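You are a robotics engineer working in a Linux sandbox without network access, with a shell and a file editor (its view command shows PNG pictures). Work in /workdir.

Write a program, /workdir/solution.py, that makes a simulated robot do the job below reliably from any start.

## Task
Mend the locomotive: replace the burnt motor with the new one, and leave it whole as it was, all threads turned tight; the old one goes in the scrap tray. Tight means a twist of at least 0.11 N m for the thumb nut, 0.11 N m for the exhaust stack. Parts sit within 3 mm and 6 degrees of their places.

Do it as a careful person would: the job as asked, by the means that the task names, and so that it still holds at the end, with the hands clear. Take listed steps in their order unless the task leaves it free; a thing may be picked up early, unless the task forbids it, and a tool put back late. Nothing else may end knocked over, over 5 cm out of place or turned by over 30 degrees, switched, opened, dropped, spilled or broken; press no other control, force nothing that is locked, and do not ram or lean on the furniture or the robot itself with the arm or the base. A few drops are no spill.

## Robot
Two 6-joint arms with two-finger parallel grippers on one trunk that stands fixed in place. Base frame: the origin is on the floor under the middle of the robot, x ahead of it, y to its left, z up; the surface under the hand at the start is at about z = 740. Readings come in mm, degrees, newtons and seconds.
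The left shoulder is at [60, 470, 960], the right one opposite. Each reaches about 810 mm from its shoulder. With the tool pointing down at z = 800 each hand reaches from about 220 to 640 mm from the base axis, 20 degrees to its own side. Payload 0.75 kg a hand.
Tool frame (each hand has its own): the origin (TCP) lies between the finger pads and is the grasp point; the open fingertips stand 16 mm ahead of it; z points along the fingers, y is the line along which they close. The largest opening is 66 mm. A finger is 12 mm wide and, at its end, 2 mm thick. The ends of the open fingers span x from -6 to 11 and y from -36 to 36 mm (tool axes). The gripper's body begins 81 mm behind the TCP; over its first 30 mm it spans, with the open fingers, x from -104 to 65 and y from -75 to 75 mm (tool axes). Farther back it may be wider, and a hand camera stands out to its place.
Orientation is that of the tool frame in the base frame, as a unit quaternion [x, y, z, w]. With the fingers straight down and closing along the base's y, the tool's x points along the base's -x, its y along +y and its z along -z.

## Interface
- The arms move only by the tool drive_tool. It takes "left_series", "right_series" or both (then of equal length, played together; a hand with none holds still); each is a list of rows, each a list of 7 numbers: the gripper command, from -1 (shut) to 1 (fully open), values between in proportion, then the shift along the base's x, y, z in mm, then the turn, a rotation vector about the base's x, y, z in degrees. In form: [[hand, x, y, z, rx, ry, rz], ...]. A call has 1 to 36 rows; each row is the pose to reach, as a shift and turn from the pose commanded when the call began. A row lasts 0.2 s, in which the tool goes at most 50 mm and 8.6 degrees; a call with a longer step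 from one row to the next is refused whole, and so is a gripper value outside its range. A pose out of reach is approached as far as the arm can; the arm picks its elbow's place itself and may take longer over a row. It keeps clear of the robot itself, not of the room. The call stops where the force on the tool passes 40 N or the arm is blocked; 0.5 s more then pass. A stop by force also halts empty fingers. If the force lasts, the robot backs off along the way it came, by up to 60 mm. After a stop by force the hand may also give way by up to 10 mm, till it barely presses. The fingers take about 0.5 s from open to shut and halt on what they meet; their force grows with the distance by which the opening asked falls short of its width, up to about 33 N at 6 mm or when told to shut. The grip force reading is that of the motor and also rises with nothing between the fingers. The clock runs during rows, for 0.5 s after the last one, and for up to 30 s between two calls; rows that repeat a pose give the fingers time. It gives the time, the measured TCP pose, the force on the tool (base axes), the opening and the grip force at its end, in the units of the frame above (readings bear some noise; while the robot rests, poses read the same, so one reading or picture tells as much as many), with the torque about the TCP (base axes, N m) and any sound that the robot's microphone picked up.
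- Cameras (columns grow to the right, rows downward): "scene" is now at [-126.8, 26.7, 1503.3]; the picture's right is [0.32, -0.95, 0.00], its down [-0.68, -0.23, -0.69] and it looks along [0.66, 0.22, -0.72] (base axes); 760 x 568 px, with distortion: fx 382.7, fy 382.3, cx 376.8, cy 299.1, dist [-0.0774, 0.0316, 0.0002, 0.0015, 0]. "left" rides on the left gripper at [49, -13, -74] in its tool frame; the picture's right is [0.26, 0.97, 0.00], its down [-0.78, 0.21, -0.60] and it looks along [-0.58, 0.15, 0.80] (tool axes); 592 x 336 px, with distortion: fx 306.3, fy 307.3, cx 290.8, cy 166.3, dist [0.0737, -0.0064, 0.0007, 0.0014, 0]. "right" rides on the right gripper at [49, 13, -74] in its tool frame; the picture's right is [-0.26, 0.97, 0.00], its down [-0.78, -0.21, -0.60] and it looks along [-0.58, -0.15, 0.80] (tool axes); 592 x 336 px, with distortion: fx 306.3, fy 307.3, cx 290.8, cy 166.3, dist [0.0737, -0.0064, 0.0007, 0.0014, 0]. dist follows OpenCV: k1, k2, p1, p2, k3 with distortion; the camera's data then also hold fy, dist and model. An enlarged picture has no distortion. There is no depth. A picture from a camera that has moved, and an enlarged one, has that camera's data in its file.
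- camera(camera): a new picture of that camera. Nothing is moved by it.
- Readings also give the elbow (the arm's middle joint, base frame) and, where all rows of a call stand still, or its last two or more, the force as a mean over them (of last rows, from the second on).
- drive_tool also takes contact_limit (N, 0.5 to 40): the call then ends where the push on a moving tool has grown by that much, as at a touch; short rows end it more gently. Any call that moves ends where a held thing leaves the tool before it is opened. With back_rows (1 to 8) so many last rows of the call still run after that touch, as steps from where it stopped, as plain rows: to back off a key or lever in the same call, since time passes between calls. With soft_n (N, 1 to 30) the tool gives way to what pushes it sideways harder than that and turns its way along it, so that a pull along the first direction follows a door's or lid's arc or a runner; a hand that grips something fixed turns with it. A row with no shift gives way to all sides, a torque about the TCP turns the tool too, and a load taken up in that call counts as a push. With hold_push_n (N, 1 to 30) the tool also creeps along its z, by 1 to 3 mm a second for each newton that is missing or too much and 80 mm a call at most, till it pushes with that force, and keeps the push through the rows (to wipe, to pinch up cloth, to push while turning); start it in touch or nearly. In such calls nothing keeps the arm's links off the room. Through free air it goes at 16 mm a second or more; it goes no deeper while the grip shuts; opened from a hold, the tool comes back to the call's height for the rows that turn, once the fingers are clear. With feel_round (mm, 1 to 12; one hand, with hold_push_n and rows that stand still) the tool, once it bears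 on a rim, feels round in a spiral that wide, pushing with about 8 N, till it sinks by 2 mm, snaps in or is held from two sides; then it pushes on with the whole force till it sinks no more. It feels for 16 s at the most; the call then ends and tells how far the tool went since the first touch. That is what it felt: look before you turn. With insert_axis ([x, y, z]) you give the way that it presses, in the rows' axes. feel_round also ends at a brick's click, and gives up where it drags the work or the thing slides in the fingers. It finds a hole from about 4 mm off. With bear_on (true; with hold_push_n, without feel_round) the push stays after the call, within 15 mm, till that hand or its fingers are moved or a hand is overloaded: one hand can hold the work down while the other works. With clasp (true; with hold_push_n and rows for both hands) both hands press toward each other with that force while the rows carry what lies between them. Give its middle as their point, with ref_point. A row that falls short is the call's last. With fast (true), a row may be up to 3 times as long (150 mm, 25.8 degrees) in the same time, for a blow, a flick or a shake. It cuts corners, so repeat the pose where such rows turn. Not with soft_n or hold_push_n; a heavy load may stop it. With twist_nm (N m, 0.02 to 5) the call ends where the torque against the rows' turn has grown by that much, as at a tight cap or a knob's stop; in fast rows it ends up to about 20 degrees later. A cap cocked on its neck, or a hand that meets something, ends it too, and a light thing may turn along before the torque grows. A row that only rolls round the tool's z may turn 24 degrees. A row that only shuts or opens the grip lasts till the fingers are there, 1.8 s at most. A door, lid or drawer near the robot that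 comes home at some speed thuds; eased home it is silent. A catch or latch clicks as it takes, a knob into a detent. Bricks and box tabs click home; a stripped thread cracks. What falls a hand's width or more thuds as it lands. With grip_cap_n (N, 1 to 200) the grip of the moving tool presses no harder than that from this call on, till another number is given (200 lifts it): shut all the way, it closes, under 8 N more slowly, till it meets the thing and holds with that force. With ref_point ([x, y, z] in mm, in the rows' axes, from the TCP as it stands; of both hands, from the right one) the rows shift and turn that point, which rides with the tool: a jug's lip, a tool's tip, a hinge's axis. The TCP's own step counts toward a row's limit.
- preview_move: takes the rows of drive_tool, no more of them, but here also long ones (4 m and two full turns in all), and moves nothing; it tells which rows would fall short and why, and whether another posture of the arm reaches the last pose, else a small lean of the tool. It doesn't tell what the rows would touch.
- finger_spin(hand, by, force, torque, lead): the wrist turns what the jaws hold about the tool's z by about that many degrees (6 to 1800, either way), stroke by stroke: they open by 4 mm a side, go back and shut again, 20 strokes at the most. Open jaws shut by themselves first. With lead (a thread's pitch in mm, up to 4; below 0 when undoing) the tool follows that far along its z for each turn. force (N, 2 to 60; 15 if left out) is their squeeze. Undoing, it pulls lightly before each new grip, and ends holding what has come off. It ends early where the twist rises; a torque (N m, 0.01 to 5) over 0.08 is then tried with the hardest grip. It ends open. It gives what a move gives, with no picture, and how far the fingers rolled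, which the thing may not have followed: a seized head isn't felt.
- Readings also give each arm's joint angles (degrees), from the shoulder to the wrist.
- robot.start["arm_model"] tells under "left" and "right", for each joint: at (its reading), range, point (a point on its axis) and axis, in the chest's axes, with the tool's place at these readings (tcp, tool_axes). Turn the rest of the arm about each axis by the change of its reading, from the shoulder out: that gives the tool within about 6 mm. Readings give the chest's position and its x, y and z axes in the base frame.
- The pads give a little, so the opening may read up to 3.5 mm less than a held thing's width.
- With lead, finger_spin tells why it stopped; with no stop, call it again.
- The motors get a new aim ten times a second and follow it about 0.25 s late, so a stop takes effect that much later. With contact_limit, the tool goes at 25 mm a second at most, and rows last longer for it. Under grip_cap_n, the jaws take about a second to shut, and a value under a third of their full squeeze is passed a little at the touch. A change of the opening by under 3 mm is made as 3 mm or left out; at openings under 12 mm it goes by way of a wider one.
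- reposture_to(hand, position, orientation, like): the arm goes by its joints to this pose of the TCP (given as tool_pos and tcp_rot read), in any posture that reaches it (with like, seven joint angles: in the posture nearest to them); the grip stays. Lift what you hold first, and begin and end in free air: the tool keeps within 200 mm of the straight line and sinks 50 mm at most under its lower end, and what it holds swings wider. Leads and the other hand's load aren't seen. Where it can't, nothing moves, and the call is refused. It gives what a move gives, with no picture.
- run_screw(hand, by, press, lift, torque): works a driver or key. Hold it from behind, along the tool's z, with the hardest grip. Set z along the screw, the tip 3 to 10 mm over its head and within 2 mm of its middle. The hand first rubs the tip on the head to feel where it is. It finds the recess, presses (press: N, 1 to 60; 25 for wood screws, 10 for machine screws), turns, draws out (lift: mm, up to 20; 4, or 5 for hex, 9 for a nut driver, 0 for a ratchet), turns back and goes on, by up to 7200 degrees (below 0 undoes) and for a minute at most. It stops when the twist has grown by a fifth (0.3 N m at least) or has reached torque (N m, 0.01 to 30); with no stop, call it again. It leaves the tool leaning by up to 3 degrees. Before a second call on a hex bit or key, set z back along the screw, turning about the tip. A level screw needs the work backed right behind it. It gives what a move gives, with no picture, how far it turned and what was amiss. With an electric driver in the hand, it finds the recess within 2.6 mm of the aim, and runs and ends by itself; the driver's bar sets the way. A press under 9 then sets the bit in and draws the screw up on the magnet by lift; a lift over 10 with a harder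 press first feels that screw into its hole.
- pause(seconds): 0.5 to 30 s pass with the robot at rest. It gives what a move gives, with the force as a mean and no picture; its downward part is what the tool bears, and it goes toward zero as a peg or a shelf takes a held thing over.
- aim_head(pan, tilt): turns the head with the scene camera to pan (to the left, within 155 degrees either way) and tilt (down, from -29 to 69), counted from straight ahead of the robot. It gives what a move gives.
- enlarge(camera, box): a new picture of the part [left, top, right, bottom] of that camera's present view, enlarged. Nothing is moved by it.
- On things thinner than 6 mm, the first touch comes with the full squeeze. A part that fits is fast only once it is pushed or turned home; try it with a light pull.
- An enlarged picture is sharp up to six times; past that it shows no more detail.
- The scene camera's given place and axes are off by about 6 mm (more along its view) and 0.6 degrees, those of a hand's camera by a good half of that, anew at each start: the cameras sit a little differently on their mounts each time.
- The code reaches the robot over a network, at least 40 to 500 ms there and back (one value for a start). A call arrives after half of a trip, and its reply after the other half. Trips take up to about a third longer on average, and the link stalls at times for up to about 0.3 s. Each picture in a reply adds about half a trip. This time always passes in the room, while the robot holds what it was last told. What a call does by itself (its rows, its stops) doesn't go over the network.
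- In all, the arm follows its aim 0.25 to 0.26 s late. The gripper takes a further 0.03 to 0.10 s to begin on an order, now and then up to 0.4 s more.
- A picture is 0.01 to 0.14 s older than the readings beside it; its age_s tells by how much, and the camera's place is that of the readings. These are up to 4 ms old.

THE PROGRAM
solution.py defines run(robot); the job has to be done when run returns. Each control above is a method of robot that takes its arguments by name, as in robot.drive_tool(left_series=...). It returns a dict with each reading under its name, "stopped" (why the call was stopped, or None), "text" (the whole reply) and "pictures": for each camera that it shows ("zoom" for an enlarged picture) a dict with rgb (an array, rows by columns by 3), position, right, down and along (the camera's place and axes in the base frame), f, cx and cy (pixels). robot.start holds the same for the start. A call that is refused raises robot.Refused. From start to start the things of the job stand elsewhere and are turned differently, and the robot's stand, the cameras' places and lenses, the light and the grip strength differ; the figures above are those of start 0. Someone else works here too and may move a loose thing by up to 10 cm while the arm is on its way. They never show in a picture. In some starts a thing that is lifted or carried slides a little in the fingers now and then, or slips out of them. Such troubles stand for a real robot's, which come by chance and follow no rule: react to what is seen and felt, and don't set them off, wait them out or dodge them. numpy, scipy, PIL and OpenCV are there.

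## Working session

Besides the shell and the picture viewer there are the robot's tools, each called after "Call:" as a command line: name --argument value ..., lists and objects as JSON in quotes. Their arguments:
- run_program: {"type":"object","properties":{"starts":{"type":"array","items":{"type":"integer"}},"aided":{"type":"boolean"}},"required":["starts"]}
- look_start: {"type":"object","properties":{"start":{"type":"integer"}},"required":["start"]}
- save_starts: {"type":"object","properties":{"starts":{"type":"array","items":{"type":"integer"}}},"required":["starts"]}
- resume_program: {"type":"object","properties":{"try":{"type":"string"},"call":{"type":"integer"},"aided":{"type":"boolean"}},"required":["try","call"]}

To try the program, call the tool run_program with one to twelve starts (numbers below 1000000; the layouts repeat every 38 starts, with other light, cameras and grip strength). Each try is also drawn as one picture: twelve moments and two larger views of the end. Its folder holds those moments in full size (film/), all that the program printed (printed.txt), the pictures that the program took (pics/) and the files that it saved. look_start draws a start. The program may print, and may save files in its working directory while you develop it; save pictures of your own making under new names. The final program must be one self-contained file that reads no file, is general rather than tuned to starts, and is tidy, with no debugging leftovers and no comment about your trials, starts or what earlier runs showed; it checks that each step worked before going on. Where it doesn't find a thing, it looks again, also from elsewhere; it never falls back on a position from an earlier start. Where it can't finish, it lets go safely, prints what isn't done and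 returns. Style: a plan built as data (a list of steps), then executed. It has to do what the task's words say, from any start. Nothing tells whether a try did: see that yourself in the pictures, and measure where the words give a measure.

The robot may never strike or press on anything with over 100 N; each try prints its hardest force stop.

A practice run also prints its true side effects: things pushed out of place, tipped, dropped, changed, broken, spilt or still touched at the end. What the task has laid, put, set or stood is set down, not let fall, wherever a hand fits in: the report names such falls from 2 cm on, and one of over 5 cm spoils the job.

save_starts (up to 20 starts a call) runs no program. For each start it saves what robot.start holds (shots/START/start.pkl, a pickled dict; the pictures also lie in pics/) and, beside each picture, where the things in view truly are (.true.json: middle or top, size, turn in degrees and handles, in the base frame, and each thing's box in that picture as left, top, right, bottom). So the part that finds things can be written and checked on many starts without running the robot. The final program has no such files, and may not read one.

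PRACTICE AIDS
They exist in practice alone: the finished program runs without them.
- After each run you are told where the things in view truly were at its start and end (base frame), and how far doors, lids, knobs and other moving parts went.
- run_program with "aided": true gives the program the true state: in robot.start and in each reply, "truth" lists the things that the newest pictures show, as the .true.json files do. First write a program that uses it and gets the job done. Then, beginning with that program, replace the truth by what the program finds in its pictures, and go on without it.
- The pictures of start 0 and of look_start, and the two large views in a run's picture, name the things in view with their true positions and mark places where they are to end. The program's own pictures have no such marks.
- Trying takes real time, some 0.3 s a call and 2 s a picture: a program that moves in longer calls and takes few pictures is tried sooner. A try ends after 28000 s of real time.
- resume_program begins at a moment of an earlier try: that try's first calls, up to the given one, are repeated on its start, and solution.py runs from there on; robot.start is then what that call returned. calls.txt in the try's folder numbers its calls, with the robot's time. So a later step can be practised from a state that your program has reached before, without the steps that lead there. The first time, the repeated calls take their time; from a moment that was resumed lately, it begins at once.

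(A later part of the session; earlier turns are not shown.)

View /workdir/runs/002_start0/film.png

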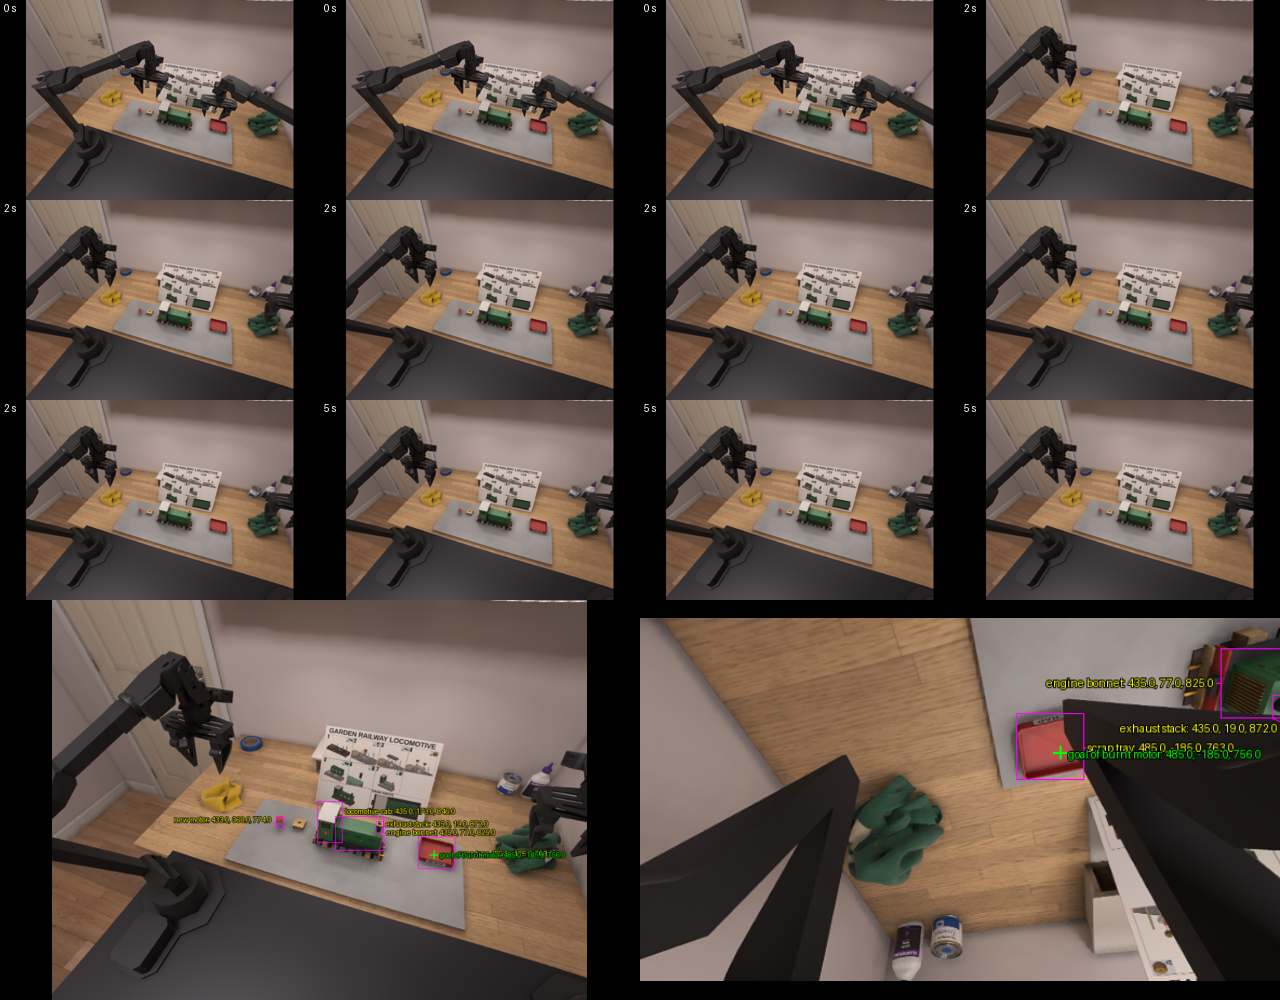

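```bash
cd /workdir; cat > /tmp/a.py <<'EOF'
import json, pickle, numpy as np
from PIL import Image
for s in range(20):
    d = pickle.load(open(f'shots/{s}/start.pkl','rb'))
    T={}
    for c in ('scene','left','right'):
        for t in json.load(open(f'shots/{s}/pics/000_{c}.true.json'))['things']:
            if 'centre' in t: T[t['name']]=t
    print('START',s, 'L',d['left_tool_pos'],'R',d['right_tool_pos'], d['head pan, tilt'], d['chest position'], d['pictures']['scene']['position'])
    for k,t in T.items():
        print('   ',k,t['centre'],t['size'],t['yaw'],t['tilt'],t['foot_top_z'])
ims=[Image.open(f'shots/{s}/pics/000_scene.png') for s in range(20)]
for j in range(2):
    W=Image.new('RGB',(4*480,3*360))
    for i,im in enumerate(ims[j*10:j*10+10]):
        W.paste(im.crop((140,130,620,490)),((i%4)*480,(i//4)*360))
    W.save(f'/tmp/m{j}.png')
EOF
python3 /tmp/a.py
```

```text
START 0 L [285.2, 211.0, 1114.5] R [339.5, -92.7, 1005.8] [18.5, 46.1] [-0.1, -0.2, 959.9] [-126.8   26.7 1503.3]
    new motor [433.0, 360.0, 774.0] [24.0, 24.0, 45.0] -34.0 0 [752.0, 797.0]
    engine bonnet [435.0, 77.0, 825.0] [144.0, 52.0, 62.0] -90.0 0 [794.0, 856.0]
    locomotive cab [435.0, 173.0, 846.0] [63.0, 82.0, 104.0] -90.0 0 [794.0, 898.0]
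    exhaust stack [435.0, 19.0, 872.0] [19.0, 19.0, 33.0] -90.0 0 [856.0, 889.0]
    scrap tray [485.0, -185.0, 763.0] [110.0, 90.0, 22.0] -90.0 0 [752.0, 774.0]
    locomotive chassis [435.0, 105.0, 814.0] [228.0, 84.0, 108.0] -90.0 0 [760.0, 868.0]
    locomotive project board [400.0, 105.0, 760.0] [760.0, 310.0, 40.0] -90.0 0 [740.0, 780.0]
    locomotive leaflet [705.0, 75.0, 873.0] [420.0, 193.0, 265.0] -89.0 0 [740.0, 1005.0]
START 1 L [325.6, 138.1, 1007.1] R [281.3, -63.1, 1063.4] [-5.3, 44.8] [0.1, -0.1, 959.9] [-121.8   -7.9 1505.1]
    new motor [445.0, 337.0, 774.0] [24.0, 24.0, 45.0] 40.0 0 [752.0, 797.0]
    engine bonnet [435.0, 27.0, 825.0] [144.0, 52.0, 62.0] -90.0 0 [794.0, 856.0]
    locomotive cab [435.0, 123.0, 846.0] [63.0, 82.0, 104.0] -90.0 0 [794.0, 898.0]
    exhaust stack [435.0, -31.0, 872.0] [19.0, 19.0, 33.0] -90.0 0 [856.0, 889.0]
    locomotive chassis [435.0, 55.0, 814.0] [228.0, 84.0, 108.0] -90.0 0 [760.0, 868.0]
    locomotive project board [400.0, 55.0, 760.0] [760.0, 310.0, 40.0] -90.0 0 [740.0, 780.0]
    scrap tray [485.0, -235.0, 763.0] [110.0, 90.0, 22.0] -90.0 0 [752.0, 774.0]
    locomotive leaflet [700.0, 65.0, 873.0] [420.0, 193.0, 265.0] -86.0 0 [740.0, 1005.0]
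START 2 L [350.6, 36.8, 1004.6] R [298.2, -191.2, 1088.5] [-7.0, 39.2] [0.1, -0.0, 960.1] [-117.6  -11.  1513.8]
    new motor [487.0, 141.0, 774.0] [24.0, 24.0, 45.0] 122.0 0 [752.0, 797.0]
    engine bonnet [435.0, -123.0, 825.0] [144.0, 52.0, 62.0] -90.0 0 [794.0, 856.0]
    locomotive cab [435.0, -27.0, 846.0] [63.0, 82.0, 104.0] -90.0 0 [794.0, 898.0]
    exhaust stack [435.0, -181.0, 872.0] [19.0, 19.0, 33.0] -90.0 0 [856.0, 889.0]
    locomotive chassis [435.0, -95.0, 814.0] [228.0, 84.0, 108.0] -90.0 0 [760.0, 868.0]
    locomotive project board [400.0, -95.0, 760.0] [760.0, 310.0, 40.0] -90.0 0 [740.0, 780.0]
    locomotive leaflet [693.0, -107.0, 873.0] [420.0, 193.0, 265.0] -88.0 0 [740.0, 1005.0]
    scrap tray [485.0, -385.0, 763.0] [110.0, 90.0, 22.0] -90.0 0 [752.0, 774.0]
START 3 L [337.2, 104.9, 1006.8] R [386.3, -275.7, 1029.0] [-14.4, 46.2] [0.0, 0.1, 960.0] [-125.2  -21.1 1503.2]
    new motor [556.0, 172.0, 774.0] [24.0, 24.0, 45.0] 137.0 0 [752.0, 797.0]
    engine bonnet [485.0, -73.0, 825.0] [144.0, 52.0, 62.0] -90.0 0 [794.0, 856.0]
    locomotive cab [485.0, 23.0, 846.0] [63.0, 82.0, 104.0] -90.0 0 [794.0, 898.0]
    exhaust stack [485.0, -131.0, 872.0] [19.0, 19.0, 33.0] -90.0 0 [856.0, 889.0]
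    locomotive chassis [485.0, -45.0, 814.0] [228.0, 84.0, 108.0] -90.0 0 [760.0, 868.0]
    scrap tray [535.0, -335.0, 763.0] [110.0, 90.0, 22.0] -90.0 0 [752.0, 774.0]
    locomotive project board [450.0, -45.0, 760.0] [760.0, 310.0, 40.0] -90.0 0 [740.0, 780.0]
START 4 L [283.2, 56.9, 1053.7] R [293.4, -198.5, 1098.8] [-6.3, 39.6] [-0.0, -0.1, 960.2] [-117.7   -9.9 1513.2]
    new motor [519.0, 159.0, 764.0] [24.0, 24.0, 45.0] -90.0 90 [747.0, 781.0]
    engine bonnet [435.0, -73.0, 825.0] [144.0, 52.0, 62.0] -90.0 0 [794.0, 856.0]
    locomotive cab [435.0, 23.0, 846.0] [63.0, 82.0, 104.0] -90.0 0 [794.0, 898.0]
    exhaust stack [435.0, -131.0, 872.0] [19.0, 19.0, 33.0] -90.0 0 [856.0, 889.0]
    locomotive chassis [435.0, -45.0, 814.0] [228.0, 84.0, 108.0] -90.0 0 [760.0, 868.0]
    locomotive project board [400.0, -45.0, 760.0] [760.0, 310.0, 40.0] -90.0 0 [740.0, 780.0]
    scrap tray [485.0, -335.0, 763.0] [110.0, 90.0, 22.0] -90.0 0 [752.0, 774.0]
START 5 L [341.9, 89.7, 1037.8] R [313.1, -164.4, 1092.9] [-6.6, 40.2] [0.1, 0.1, 960.1] [-118.3  -10.4 1512.2]
    new motor [355.0, 214.0, 774.0] [24.0, 24.0, 45.0] -90.0 0 [752.0, 797.0]
    engine bonnet [385.0, -73.0, 825.0] [144.0, 52.0, 62.0] -90.0 0 [794.0, 856.0]
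    locomotive cab [385.0, 23.0, 846.0] [63.0, 82.0, 104.0] -90.0 0 [794.0, 898.0]
    exhaust stack [385.0, -131.0, 872.0] [19.0, 19.0, 33.0] -90.0 0 [856.0, 889.0]
    locomotive chassis [385.0, -45.0, 814.0] [228.0, 84.0, 108.0] -90.0 0 [760.0, 868.0]
    locomotive project board [350.0, -45.0, 760.0] [760.0, 310.0, 40.0] -90.0 0 [740.0, 780.0]
    scrap tray [435.0, -335.0, 763.0] [110.0, 90.0, 22.0] -90.0 0 [752.0, 774.0]
    locomotive leaflet [662.0, -25.0, 873.0] [420.0, 193.0, 265.0] -91.0 0 [740.0, 1005.0]
START 6 L [324.1, 142.1, 1036.4] R [312.3, -165.3, 1067.0] [-9.4, 54.0] [-0.1, 0.1, 960.0] [-131.4  -12.4 1492.2]
    new motor [425.0, 259.0, 774.0] [24.0, 24.0, 45.0] 100.0 0 [752.0, 797.0]
    engine bonnet [435.0, -23.0, 825.0] [144.0, 52.0, 62.0] -90.0 0 [794.0, 856.0]
    locomotive cab [435.0, 73.0, 846.0] [63.0, 82.0, 104.0] -90.0 0 [794.0, 898.0]
    exhaust stack [435.0, -81.0, 872.0] [19.0, 19.0, 33.0] -90.0 0 [856.0, 889.0]
    locomotive chassis [435.0, 5.0, 814.0] [228.0, 84.0, 108.0] -90.0 0 [760.0, 868.0]
    locomotive project board [400.0, 5.0, 760.0] [760.0, 310.0, 40.0] -90.0 0 [740.0, 780.0]
    scrap tray [485.0, -285.0, 763.0] [110.0, 90.0, 22.0] -90.0 0 [752.0, 774.0]
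START 7 L [349.5, 50.8, 1029.8] R [329.2, -257.6, 1051.7] [-22.7, 40.2] [-0.1, -0.0, 959.9] [-124.6  -34.4 1512.2]
    new motor [508.0, 166.0, 774.0] [24.0, 24.0, 45.0] -156.0 0 [752.0, 797.0]
    engine bonnet [435.0, -123.0, 825.0] [144.0, 52.0, 62.0] -90.0 0 [794.0, 856.0]
    locomotive cab [435.0, -27.0, 846.0] [63.0, 82.0, 104.0] -90.0 0 [794.0, 898.0]
    exhaust stack [435.0, -181.0, 872.0] [19.0, 19.0, 33.0] -90.0 0 [856.0, 889.0]
    locomotive chassis [435.0, -95.0, 814.0] [228.0, 84.0, 108.0] -90.0 0 [760.0, 868.0]
    locomotive project board [400.0, -95.0, 760.0] [760.0, 310.0, 40.0] -90.0 0 [740.0, 780.0]
    scrap tray [485.0, -385.0, 763.0] [110.0, 90.0, 22.0] -90.0 0 [752.0, 774.0]
    locomotive leaflet [691.0, -114.0, 873.0] [420.0, 193.0, 265.0] -85.0 0 [740.0, 1005.0]
START 8 L [352.1, 20.4, 1004.2] R [383.0, -348.5, 1033.5] [-4.2, 56.1] [-0.0, -0.0, 960.0] [-133.    -5.4 1489.4]
    new motor [398.0, 185.0, 774.0] [24.0, 24.0, 45.0] -153.0 0 [752.0, 797.0]
    engine bonnet [385.0, -123.0, 825.0] [144.0, 52.0, 62.0] -90.0 0 [794.0, 856.0]
    locomotive cab [385.0, -27.0, 846.0] [63.0, 82.0, 104.0] -90.0 0 [794.0, 898.0]
    exhaust stack [385.0, -181.0, 872.0] [19.0, 19.0, 33.0] -90.0 0 [856.0, 889.0]
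    locomotive chassis [385.0, -95.0, 814.0] [228.0, 84.0, 108.0] -90.0 0 [760.0, 868.0]
    scrap tray [435.0, -385.0, 763.0] [110.0, 90.0, 22.0] -90.0 0 [752.0, 774.0]
    locomotive project board [350.0, -95.0, 760.0] [760.0, 310.0, 40.0] -90.0 0 [740.0, 780.0]
    locomotive leaflet [637.0, -78.0, 873.0] [420.0, 193.0, 265.0] -87.0 0 [740.0, 1005.0]
START 9 L [274.0, 94.9, 1071.8] R [362.5, -208.0, 1050.2] [-9.3, 41.7] [0.0, -0.1, 960.0] [-120.   -14.2 1509.9]
    new motor [363.0, 222.0, 774.0] [24.0, 24.0, 45.0] -100.0 0 [752.0, 797.0]
    engine bonnet [385.0, -23.0, 825.0] [144.0, 52.0, 62.0] -90.0 0 [794.0, 856.0]
    locomotive cab [385.0, 73.0, 846.0] [63.0, 82.0, 104.0] -90.0 0 [794.0, 898.0]
    exhaust stack [385.0, -81.0, 872.0] [19.0, 19.0, 33.0] -90.0 0 [856.0, 889.0]
    scrap tray [435.0, -285.0, 763.0] [110.0, 90.0, 22.0] -90.0 0 [752.0, 774.0]
    locomotive chassis [385.0, 5.0, 814.0] [228.0, 84.0, 108.0] -90.0 0 [760.0, 868.0]
    locomotive project board [350.0, 5.0, 760.0] [760.0, 310.0, 40.0] -90.0 0 [740.0, 780.0]
    locomotive leaflet [651.0, -29.0, 873.0] [420.0, 193.0, 265.0] -92.0 0 [740.0, 1005.0]
START 10 L [347.2, 63.1, 1005.6] R [409.9, -223.8, 1006.5] [1.8, 60.4] [0.0, 0.1, 960.0] [-137.9    2.1 1484.1]
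    new motor [477.0, 197.0, 774.0] [24.0, 24.0, 45.0] 22.0 0 [752.0, 797.0]
    engine bonnet [385.0, -73.0, 825.0] [144.0, 52.0, 62.0] -90.0 0 [794.0, 856.0]
    locomotive cab [385.0, 23.0, 846.0] [63.0, 82.0, 104.0] -90.0 0 [794.0, 898.0]
    exhaust stack [385.0, -131.0, 872.0] [19.0, 19.0, 33.0] -90.0 0 [856.0, 889.0]
    locomotive chassis [385.0, -45.0, 814.0] [228.0, 84.0, 108.0] -90.0 0 [760.0, 868.0]
    scrap tray [435.0, -335.0, 763.0] [110.0, 90.0, 22.0] -90.0 0 [752.0, 774.0]
    locomotive project board [350.0, -45.0, 760.0] [760.0, 310.0, 40.0] -90.0 0 [740.0, 780.0]
    locomotive leaflet [627.0, -42.0, 873.0] [420.0, 193.0, 265.0] -87.0 0 [740.0, 1005.0]
START 11 L [294.0, 198.0, 1105.1] R [343.6, -77.3, 1005.8] [13.4, 44.1] [0.2, -0.0, 960.1] [-123.1   20.  1506.2]
    new motor [407.0, 303.0, 774.0] [24.0, 24.0, 45.0] -78.0 0 [752.0, 797.0]
    engine bonnet [385.0, 27.0, 825.0] [144.0, 52.0, 62.0] -90.0 0 [794.0, 856.0]
    locomotive cab [385.0, 123.0, 846.0] [63.0, 82.0, 104.0] -90.0 0 [794.0, 898.0]
    exhaust stack [385.0, -31.0, 872.0] [19.0, 19.0, 33.0] -90.0 0 [856.0, 889.0]
    locomotive chassis [385.0, 55.0, 814.0] [228.0, 84.0, 108.0] -90.0 0 [760.0, 868.0]
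    locomotive project board [350.0, 55.0, 760.0] [760.0, 310.0, 40.0] -90.0 0 [740.0, 780.0]
    scrap tray [435.0, -235.0, 763.0] [110.0, 90.0, 22.0] -90.0 0 [752.0, 774.0]
    locomotive leaflet [644.0, 68.0, 873.0] [420.0, 193.0, 265.0] -96.0 0 [740.0, 1005.0]
START 12 L [333.9, 115.3, 1006.2] R [322.7, -143.1, 1007.0] [-3.4, 53.0] [0.2, 0.1, 960.1] [-129.5   -4.6 1493.5]
    new motor [479.0, 236.0, 774.0] [24.0, 24.0, 45.0] 152.0 0 [752.0, 797.0]
    engine bonnet [435.0, -23.0, 825.0] [144.0, 52.0, 62.0] -90.0 0 [794.0, 856.0]
    locomotive cab [435.0, 73.0, 846.0] [63.0, 82.0, 104.0] -90.0 0 [794.0, 898.0]
    exhaust stack [435.0, -81.0, 872.0] [19.0, 19.0, 33.0] -90.0 0 [856.0, 889.0]
    locomotive chassis [435.0, 5.0, 814.0] [228.0, 84.0, 108.0] -90.0 0 [760.0, 868.0]
    locomotive project board [400.0, 5.0, 760.0] [760.0, 310.0, 40.0] -90.0 0 [740.0, 780.0]
    scrap tray [485.0, -285.0, 763.0] [110.0, 90.0, 22.0] -90.0 0 [752.0, 774.0]
    locomotive leaflet [706.0, 7.0, 873.0] [420.0, 193.0, 265.0] -95.0 0 [740.0, 1005.0]
START 13 L [352.1, 226.3, 1061.3] R [271.4, -100.7, 1062.1] [3.1, 56.4] [-0.1, 0.2, 959.9] [-133.3    3.9 1488.9]
    new motor [372.0, 261.0, 774.0] [24.0, 24.0, 45.0] -70.0 0 [752.0, 797.0]
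    engine bonnet [435.0, 27.0, 825.0] [144.0, 52.0, 62.0] -90.0 0 [794.0, 856.0]
    locomotive cab [435.0, 123.0, 846.0] [63.0, 82.0, 104.0] -90.0 0 [794.0, 898.0]
    exhaust stack [435.0, -31.0, 872.0] [19.0, 19.0, 33.0] -90.0 0 [856.0, 889.0]
    locomotive chassis [435.0, 55.0, 814.0] [228.0, 84.0, 108.0] -90.0 0 [760.0, 868.0]
    locomotive project board [400.0, 55.0, 760.0] [760.0, 310.0, 40.0] -90.0 0 [740.0, 780.0]
    scrap tray [485.0, -235.0, 763.0] [110.0, 90.0, 22.0] -90.0 0 [752.0, 774.0]
START 14 L [348.5, 51.7, 1005.3] R [280.0, -217.3, 1134.2] [-2.4, 53.2] [-0.1, -0.1, 960.0] [-129.6   -3.2 1493.2]
    new motor [361.0, 153.0, 774.0] [24.0, 24.0, 45.0] 160.0 0 [752.0, 797.0]
    engine bonnet [385.0, -123.0, 825.0] [144.0, 52.0, 62.0] -90.0 0 [794.0, 856.0]
    locomotive cab [385.0, -27.0, 846.0] [63.0, 82.0, 104.0] -90.0 0 [794.0, 898.0]
    exhaust stack [385.0, -181.0, 872.0] [19.0, 19.0, 33.0] -90.0 0 [856.0, 889.0]
    locomotive chassis [385.0, -95.0, 814.0] [228.0, 84.0, 108.0] -90.0 0 [760.0, 868.0]
    locomotive project board [350.0, -95.0, 760.0] [760.0, 310.0, 40.0] -90.0 0 [740.0, 780.0]
    locomotive leaflet [657.0, -119.0, 873.0] [420.0, 193.0, 265.0] -94.0 0 [740.0, 1005.0]
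    scrap tray [435.0, -385.0, 763.0] [110.0, 90.0, 22.0] -90.0 0 [752.0, 774.0]
START 15 L [341.0, 92.6, 1025.7] R [352.4, -277.5, 1049.6] [-16.5, 56.3] [-0.0, 0.0, 959.7] [-136.1  -21.  1489.1]
    new motor [470.0, 156.0, 774.0] [24.0, 24.0, 45.0] 167.0 0 [752.0, 797.0]
    engine bonnet [385.0, -73.0, 825.0] [144.0, 52.0, 62.0] -90.0 0 [794.0, 856.0]
    locomotive cab [385.0, 23.0, 846.0] [63.0, 82.0, 104.0] -90.0 0 [794.0, 898.0]
    exhaust stack [385.0, -131.0, 872.0] [19.0, 19.0, 33.0] -90.0 0 [856.0, 889.0]
    locomotive chassis [385.0, -45.0, 814.0] [228.0, 84.0, 108.0] -90.0 0 [760.0, 868.0]
    locomotive project board [350.0, -45.0, 760.0] [760.0, 310.0, 40.0] -90.0 0 [740.0, 780.0]
    scrap tray [435.0, -335.0, 763.0] [110.0, 90.0, 22.0] -90.0 0 [752.0, 774.0]
    locomotive leaflet [647.0, -24.0, 873.0] [420.0, 193.0, 265.0] -93.0 0 [740.0, 1005.0]
START 16 L [304.5, 180.7, 1077.4] R [275.0, -87.8, 1051.3] [-8.4, 40.3] [-0.1, -0.0, 960.1] [-118.7  -13.  1512.1]
    new motor [431.0, 298.0, 774.0] [24.0, 24.0, 45.0] -124.0 0 [752.0, 797.0]
    engine bonnet [385.0, 27.0, 825.0] [144.0, 52.0, 62.0] -90.0 0 [794.0, 856.0]
    locomotive cab [385.0, 123.0, 846.0] [63.0, 82.0, 104.0] -90.0 0 [794.0, 898.0]
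    exhaust stack [385.0, -31.0, 872.0] [19.0, 19.0, 33.0] -90.0 0 [856.0, 889.0]
    locomotive chassis [385.0, 55.0, 814.0] [228.0, 84.0, 108.0] -90.0 0 [760.0, 868.0]
    locomotive project board [350.0, 55.0, 760.0] [760.0, 310.0, 40.0] -90.0 0 [740.0, 780.0]
    scrap tray [435.0, -235.0, 763.0] [110.0, 90.0, 22.0] -90.0 0 [752.0, 774.0]
    locomotive leaflet [631.0, 67.0, 873.0] [420.0, 193.0, 265.0] -91.0 0 [740.0, 1005.0]
START 17 L [421.7, 308.9, 1039.3] R [283.9, -49.8, 1065.8] [12.9, 39.2] [0.2, 0.0, 960.0] [-119.2   20.  1513.8]
    new motor [494.0, 338.0, 774.0] [24.0, 24.0, 45.0] -16.0 0 [752.0, 797.0]
    engine bonnet [435.0, 77.0, 825.0] [144.0, 52.0, 62.0] -90.0 0 [794.0, 856.0]
    locomotive cab [435.0, 173.0, 846.0] [63.0, 82.0, 104.0] -90.0 0 [794.0, 898.0]
    exhaust stack [435.0, 19.0, 872.0] [19.0, 19.0, 33.0] -90.0 0 [856.0, 889.0]
    locomotive chassis [435.0, 105.0, 814.0] [228.0, 84.0, 108.0] -90.0 0 [760.0, 868.0]
    locomotive project board [400.0, 105.0, 760.0] [760.0, 310.0, 40.0] -90.0 0 [740.0, 780.0]
    scrap tray [485.0, -185.0, 763.0] [110.0, 90.0, 22.0] -90.0 0 [752.0, 774.0]
    locomotive leaflet [692.0, 97.0, 873.0] [420.0, 193.0, 265.0] -85.0 0 [740.0, 1005.0]
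START 18 L [340.8, 91.9, 1005.6] R [313.5, -163.7, 1109.2] [-4.7, 40.1] [-0.0, 0.0, 960.1] [-117.8   -7.3 1512.4]
    new motor [477.0, 183.0, 774.0] [24.0, 24.0, 45.0] 17.0 0 [752.0, 797.0]
    engine bonnet [435.0, -73.0, 825.0] [144.0, 52.0, 62.0] -90.0 0 [794.0, 856.0]
    locomotive cab [435.0, 23.0, 846.0] [63.0, 82.0, 104.0] -90.0 0 [794.0, 898.0]
    exhaust stack [435.0, -131.0, 872.0] [19.0, 19.0, 33.0] -90.0 0 [856.0, 889.0]
    locomotive chassis [435.0, -45.0, 814.0] [228.0, 84.0, 108.0] -90.0 0 [760.0, 868.0]
    locomotive project board [400.0, -45.0, 760.0] [760.0, 310.0, 40.0] -90.0 0 [740.0, 780.0]
    locomotive leaflet [690.0, -41.0, 873.0] [420.0, 193.0, 265.0] -92.0 0 [740.0, 1005.0]
    scrap tray [485.0, -335.0, 763.0] [110.0, 90.0, 22.0] -90.0 0 [752.0, 774.0]
START 19 L [373.8, 258.1, 1054.6] R [280.8, -67.1, 1068.1] [7.2, 55.6] [-0.0, 0.0, 960.2] [-132.8    9.3 1490. ]
    new motor [456.0, 334.0, 774.0] [24.0, 24.0, 45.0] -93.0 0 [752.0, 797.0]
    engine bonnet [385.0, 27.0, 825.0] [144.0, 52.0, 62.0] -90.0 0 [794.0, 856.0]
    locomotive cab [385.0, 123.0, 846.0] [63.0, 82.0, 104.0] -90.0 0 [794.0, 898.0]
    exhaust stack [385.0, -31.0, 872.0] [19.0, 19.0, 33.0] -90.0 0 [856.0, 889.0]
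    locomotive chassis [385.0, 55.0, 814.0] [228.0, 84.0, 108.0] -90.0 0 [760.0, 868.0]
    locomotive project board [350.0, 55.0, 760.0] [760.0, 310.0, 40.0] -90.0 0 [740.0, 780.0]
    scrap tray [435.0, -235.0, 763.0] [110.0, 90.0, 22.0] -90.0 0 [752.0, 774.0]
    locomotive leaflet [651.0, 37.0, 873.0] [420.0, 193.0, 265.0] -96.0 0 [740.0, 1005.0]
```

View /tmp/m0.png

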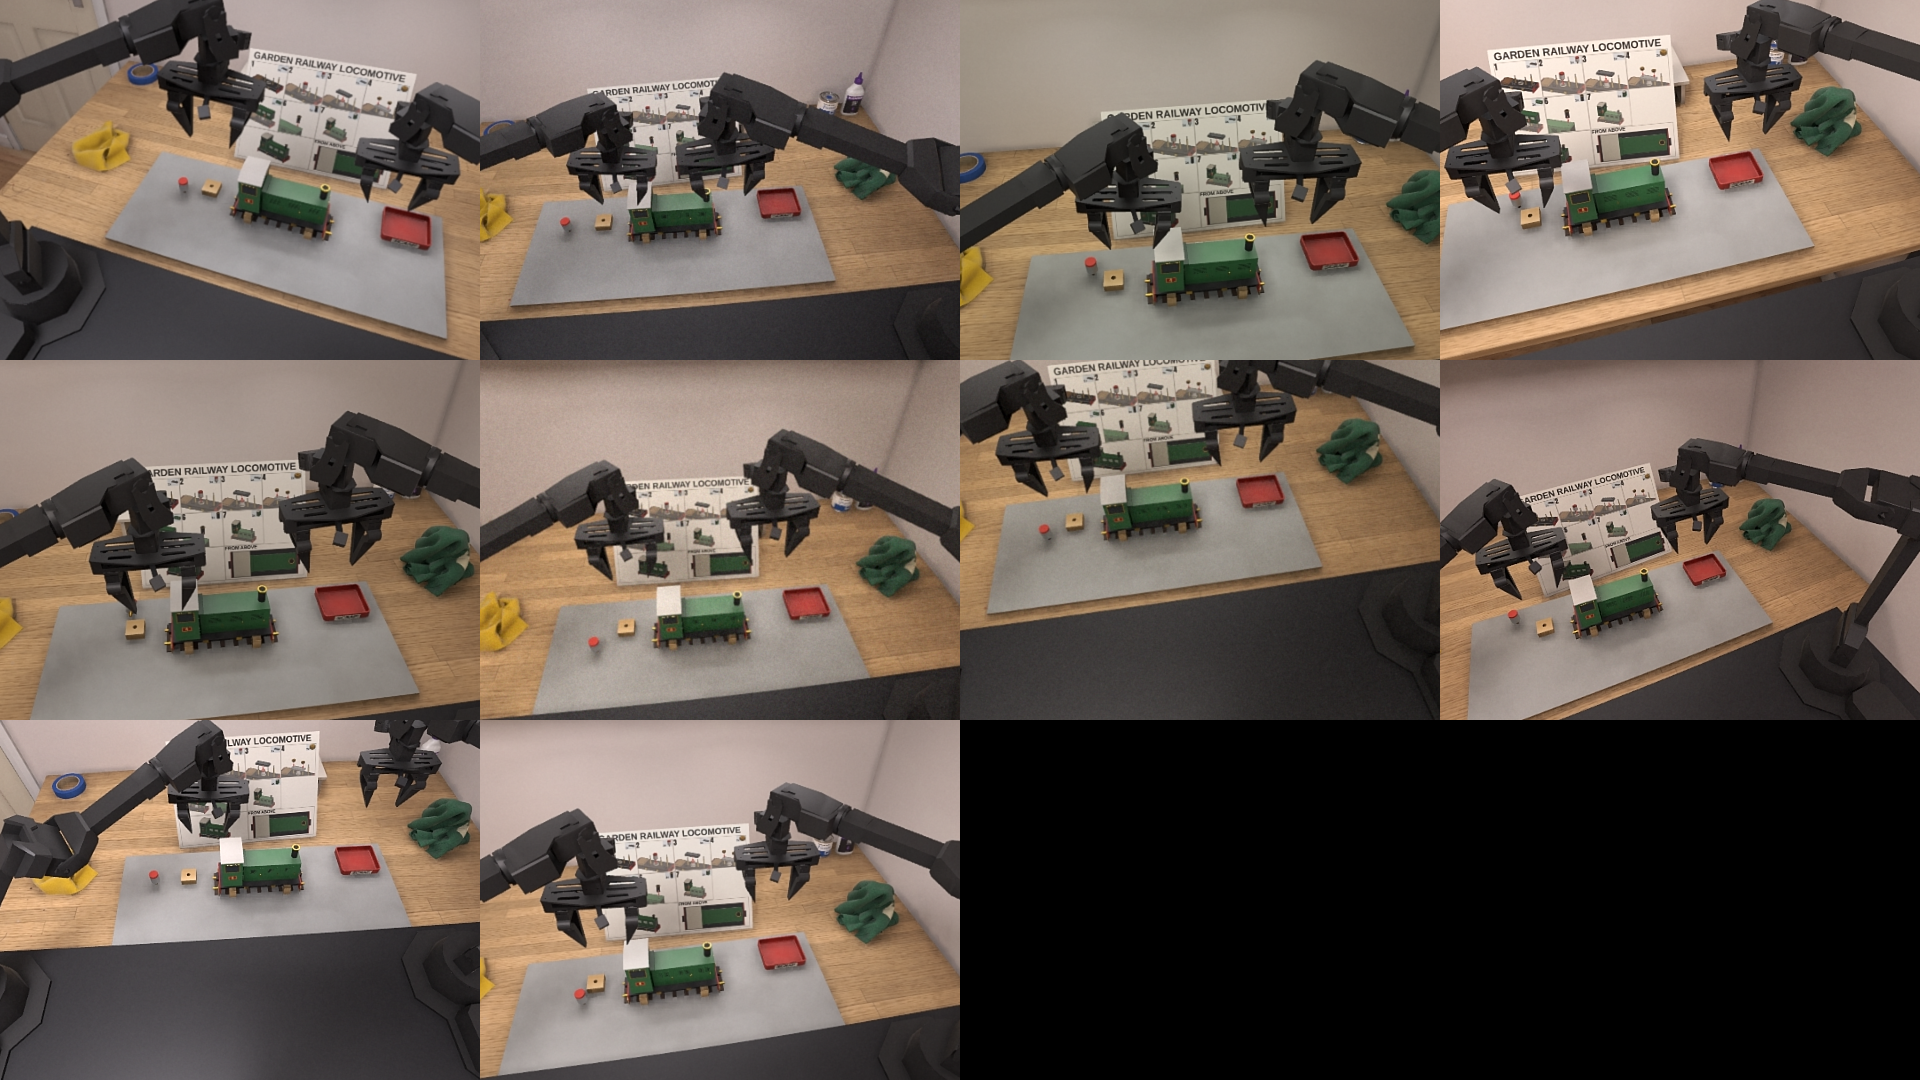

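View /tmp/m1.png

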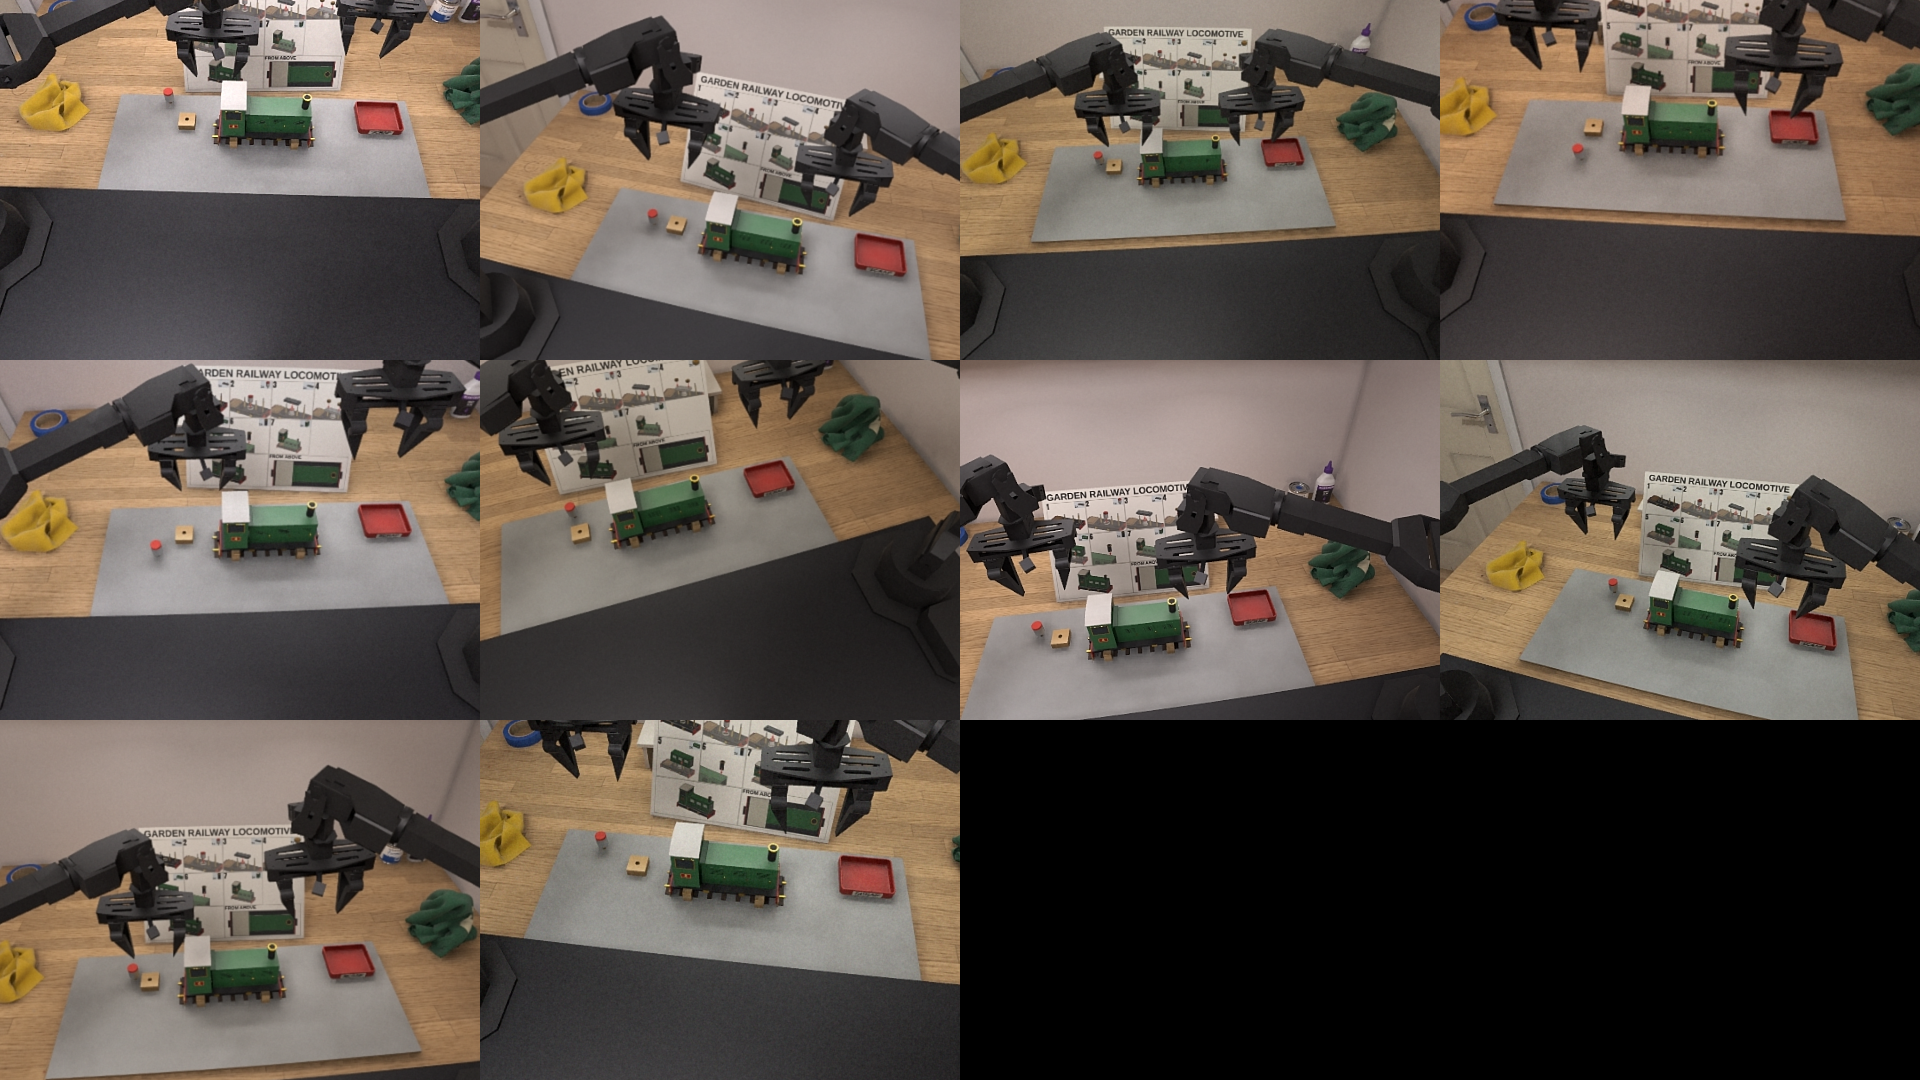

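```bash
mkdir -p /workdir/dev; cd /workdir; cat > dev/lib0.py <<'EOF'
import numpy as np, pickle, math
from scipy.spatial.transform import Rotation as Rot
def rv(v): return Rot.from_rotvec(np.radians(v)).as_matrix()
def torv(R): return np.degrees(Rot.from_matrix(R).as_rotvec())
DOWN=np.diag([-1.,1.,-1.])
def down(yaw=0): return rv([0,0,yaw])@DOWN
class Bot:
    def __init__(s, robot, cmd=None):
        s.r=robot; s.last=robot.start; s.log=[]
        s.cmd={h:s.pose(h) for h in ('left','right')}
        if cmd: s.cmd.update(cmd)
        s.g={'left':1,'right':1}
        s.n=0
    def pose(s,h):
        return np.array(s.last[h+'_tool_pos']), Rot.from_quat(s.last[h+'_tcp_rot']).as_matrix()
    def call(s,name,**kw):
        r=getattr(s.r,name)(**kw); s.n+=1
        if 'left_tool_pos' in r: s.last=r
        s.log.append((name,kw,{k:v for k,v in r.items() if k!='pictures'},{h:s.cmd[h] for h in s.cmd},{c:{k:v for k,v in p.items() if k!='rgb'} for c,p in r.get('pictures',{}).items()} if r.get('pictures') else {}))
        return r
    def rel(s,h,d,w=(0,0,0),g=None,step=30,astep=7,hold=0,**kw):
        d=np.array(d,float); w=np.array(w,float)
        if g is not None: s.g[h]=g
        n=max(1,math.ceil(np.linalg.norm(d)/step),math.ceil(np.linalg.norm(w)/astep))
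        rows=[[s.g[h],*(d*i/n),*(w*i/n)] for i in range(1,n+1)]
        rows+= [rows[-1]]*hold
        p,R=s.cmd[h]; s.cmd[h]=(p+d,rv(w)@R)
        return s.call('drive_tool',**{h+'_series':[[float(x) for x in r] for r in rows]},**kw)
    def to(s,h,p,R,**kw):
        p0,R0=s.cmd[h]
        return s.rel(h,np.array(p)-p0,torv(R@R0.T),**kw)
    def show(s,h,tag=''):
        p,R=s.pose(h); pc,Rc=s.cmd[h]; r=s.last
        print(tag,'t',r['time'],'pos',p,'err',np.round(p-pc,1),np.round(torv(R@Rc.T),2),'F',r[h+'_contact_force'],'M',r[h+'_moment'],'gap',r[h+'_finger_gap'],r[h+'_grasp_force'],'q',r[h+'_joint angles'],r['stopped'])
    def save(s):
        pickle.dump({'log':s.log,'cmd':s.cmd,'g':s.g,'start':{k:v for k,v in s.r.start.items() if k!='pictures'}},open('log.pkl','wb'))
def truth(r):
    return {t['name']:t for t in r.get('truth',[]) if 'centre' in t}
EOF
cat > solution.py <<'EOF'
import sys,os; sys.path.insert(0,'/workdir/dev')
print(os.getcwd())
from lib0 import *
def run(robot):
    b=Bot(robot)
    b.to('right',[300,-300,1050],down()); b.show('right')
    b.to('left',[385,123,980],down()); b.show('left')
    r=b.call('camera',camera='left'); print(r['text']); print({k:v for k,v in r['pictures']['left'].items() if k!='rgb'}, list(r))
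    r=b.call('enlarge',camera='left',box=[0,0,592,336]); print(r['text']); print({k:(v if k!='rgb' else v.shape) for k,v in r['pictures']['zoom'].items()})
    r=b.call('enlarge',camera='left',box=[196,68,396,268]); print(r['text']); print({k:(v if k!='rgb' else v.shape) for k,v in r['pictures']['zoom'].items()})
    for ax in range(3):
        for sgn in (1,-1,-1,1):
            for i in range(5):
                d=np.zeros(3); d[ax]=sgn*2
                b.rel('left',d); b.show('left',f'{ax} {sgn}')
    b.rel('left',[0,0,0],g=-1,hold=4); b.show('left')
    r=b.call('enlarge',camera='left',box=[196,68,396,268])
    b.rel('left',[0,0,0],g=-0.4,hold=4); b.show('left')
    r=b.call('enlarge',camera='left',box=[0,0,592,336])
    b.save()
EOF
```

```text
(no output)
```

Call:
run_program --starts '[11]' --aided true

```text
start 11: the program ran to its end; ended at 77 s after 69 calls; force stops 0; side effects: none; picture: runs/003_start11/film.png
truly, at the start (base frame, mm): new motor middle [407.0, 303.0, 774.0], turned -78.0 degrees; engine bonnet middle [385.0, 27.0, 825.0], turned -90.0 degrees; locomotive cab middle [385.0, 123.0, 846.0], turned -90.0 degrees; exhaust stack middle [385.0, -31.0, 872.0], turned -90.0 degrees; scrap tray top [435.0, -235.0, 756.0], turned 90.0 degrees; locomotive chassis middle [385.0, 55.0, 814.0], turned -90.0 degrees; locomotive project board middle [350.0, 55.0, 760.0], turned -90.0 degrees; scrap tray middle [435.0, -235.0, 763.0], turned -90.0 degrees; locomotive leaflet middle [644.0, 68.0, 873.0], turned -96.0 degrees
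truly, at the end (base frame, mm): new motor middle [407.0, 303.0, 774.0], turned -78.0 degrees; engine bonnet middle [385.0, 27.0, 825.0], turned -90.0 degrees; locomotive cab middle [385.0, 123.0, 846.0], turned -90.0 degrees; exhaust stack middle [385.0, -31.0, 872.0], turned -90.0 degrees; scrap tray top [435.0, -235.0, 756.0], turned 90.0 degrees; locomotive chassis middle [385.0, 55.0, 814.0], turned -90.0 degrees; locomotive project board middle [350.0, 55.0, 760.0], turned -90.0 degrees; locomotive leaflet middle [644.0, 68.0, 873.0], turned -96.0 degrees; scrap tray middle [435.0, -235.0, 763.0], turned -90.0 degrees; green t-shirt middle [551.0, -547.0, 776.0], its own corners (two of the hem, then the upper outer ends) [[631.0, -550.0, 743.0], [556.0, -569.0, 741.0], [533.0, -447.0, 741.0], [611.0, -618.0, 743.0]], the middle of its top edge [458.0, -493.0, 742.0], 17% lying open
0.0, 71.4, 0.1, 84.7, 47.2] None
2 -1 t 59.3 pos [383.5 122.6 974.6] err [-1.5 -0.4 -7.4] [0.46 0.57 0.34] F [6.2, -8.3, 1.1] M [0.08, 0.04, 0.01] gap 65.9 0.1 q [47.0, 24.6, 0.0, 71.8, 0.1, 84.4, 47.2] None
2 -1 t 60.3 pos [383.9 122.6 973.4] err [-1.1 -0.4 -6.6] [0.34 0.46 0.34] F [5.3, -6.7, 1.6] M [0.07, 0.05, 0.04] gap 65.9 0.0 q [47.0, 24.6, 0.0, 72.0, 0.1, 84.0, 47.2] None
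2 -1 t 61.4 pos [384.1 122.1 972.9] err [-0.9 -0.9 -5.1] [0.34 0.34 0.34] F [4.9, -6.1, 1.7] M [0.08, 0.06, 0.02] gap 65.9 0.1 q [47.0, 24.6, 0.0, 72.2, 0.1, 83.7, 47.2] None
2 -1 t 62.5 pos [384.2 122.  971.1] err [-0.8 -1.  -4.9] [0.23 0.34 0.34] F [5.8, -6.2, 1.8] M [0.1, 0.04, 0.03] gap 65.9 0.1 q [47.0, 24.6, 0.0, 72.5, 0.1, 83.3, 47.2] None
2 -1 t 63.5 pos [383.6 123.1 969. ] err [-1.4  0.1 -5. ] [0.34 0.46 0.34] F [3.6, -5.2, 1.8] M [0.08, 0.06, 0.07] gap 65.9 0.0 q [47.0, 24.6, 0.0, 73.0, 0.1, 83.0, 47.2] None
2 -1 t 64.6 pos [383.6 122.8 967.5] err [-1.4 -0.2 -4.5] [0.23 0.34 0.34] F [5.7, -7.0, 2.2] M [0.1, 0.05, 0.03] gap 65.9 0.0 q [47.0, 24.6, 0.0, 73.2, 0.1, 82.6, 47.2] None
2 -1 t 65.8 pos [383.8 122.8 966.1] err [-1.2 -0.2 -3.9] [0.23 0.34 0.34] F [4.6, -4.7, 2.9] M [0.04, 0.06, 0.01] gap 65.9 0.1 q [47.0, 24.6, 0.0, 73.5, 0.1, 82.2, 47.2] None
2 1 t 66.9 pos [383.4 123.3 966. ] err [-1.6  0.3 -6. ] [0.34 0.34 0.34] F [3.4, -3.6, 0.1] M [-0.09, -0.06, 0.06] gap 65.9 0.0 q [47.0, 24.6, 0.0, 73.6, 0.1, 82.4, 47.2] None
2 1 t 67.9 pos [382.4 124.2 966.1] err [-2.6  1.2 -7.9] [0.57 0.69 0.23] F [-0.9, -0.1, -2.6] M [-0.01, -0.04, 0.07] gap 65.9 0.1 q [47.0, 24.6, 0.0, 73.6, 0.1, 82.8, 47.2] None
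2 1 t 69.0 pos [382.1 124.5 966.4] err [-2.9  1.5 -9.6] [0.69 0.69 0.23] F [0.3, -0.7, -2.1] M [-0.12, -0.1, 0.06] gap 65.9 0.0 q [46.9, 24.5, 0.0, 73.5, 0.1, 83.0, 47.2] None
2 1 t 70.1 pos [381.4 125.6 966.4] err [ -3.6   2.6 -11.6] [0.92 0.92 0.34] F [-0.6, 0.5, -3.3] M [-0.06, -0.05, 0.05] gap 65.9 0.1 q [46.9, 24.5, 0.0, 73.5, 0.1, 83.3, 47.2] None
2 1 t 71.2 pos [382.  124.9 970. ] err [ -3.    1.9 -10. ] [0.8  0.92 0.34] F [-3.1, 2.7, -2.9] M [-0.03, -0.06, 0.01] gap 65.9 0.1 q [46.9, 24.5, 0.0, 72.9, 0.1, 83.9, 47.2] None
 t 73.5 pos [381.9 124.8 970.8] err [-3.1  1.8 -9.2] [ 0.69  0.92 -0.  ] F [-3.1, 2.0, -4.1] M [-0.04, -0.08, -0.01] gap 0.0 25.3 q [46.9, 24.5, 0.0, 72.8, 0.2, 84.0, 46.8] None
 t 76.1 pos [383.  124.8 971.3] err [-2.   1.8 -8.7] [ 0.69  0.57 -0.  ] F [1.5, -1.6, -1.7] M [0.06, 0.07, -0.03] gap 20.2 0.0 q [46.9, 24.5, 0.0, 72.7, 0.0, 83.8, 46.8] None
```

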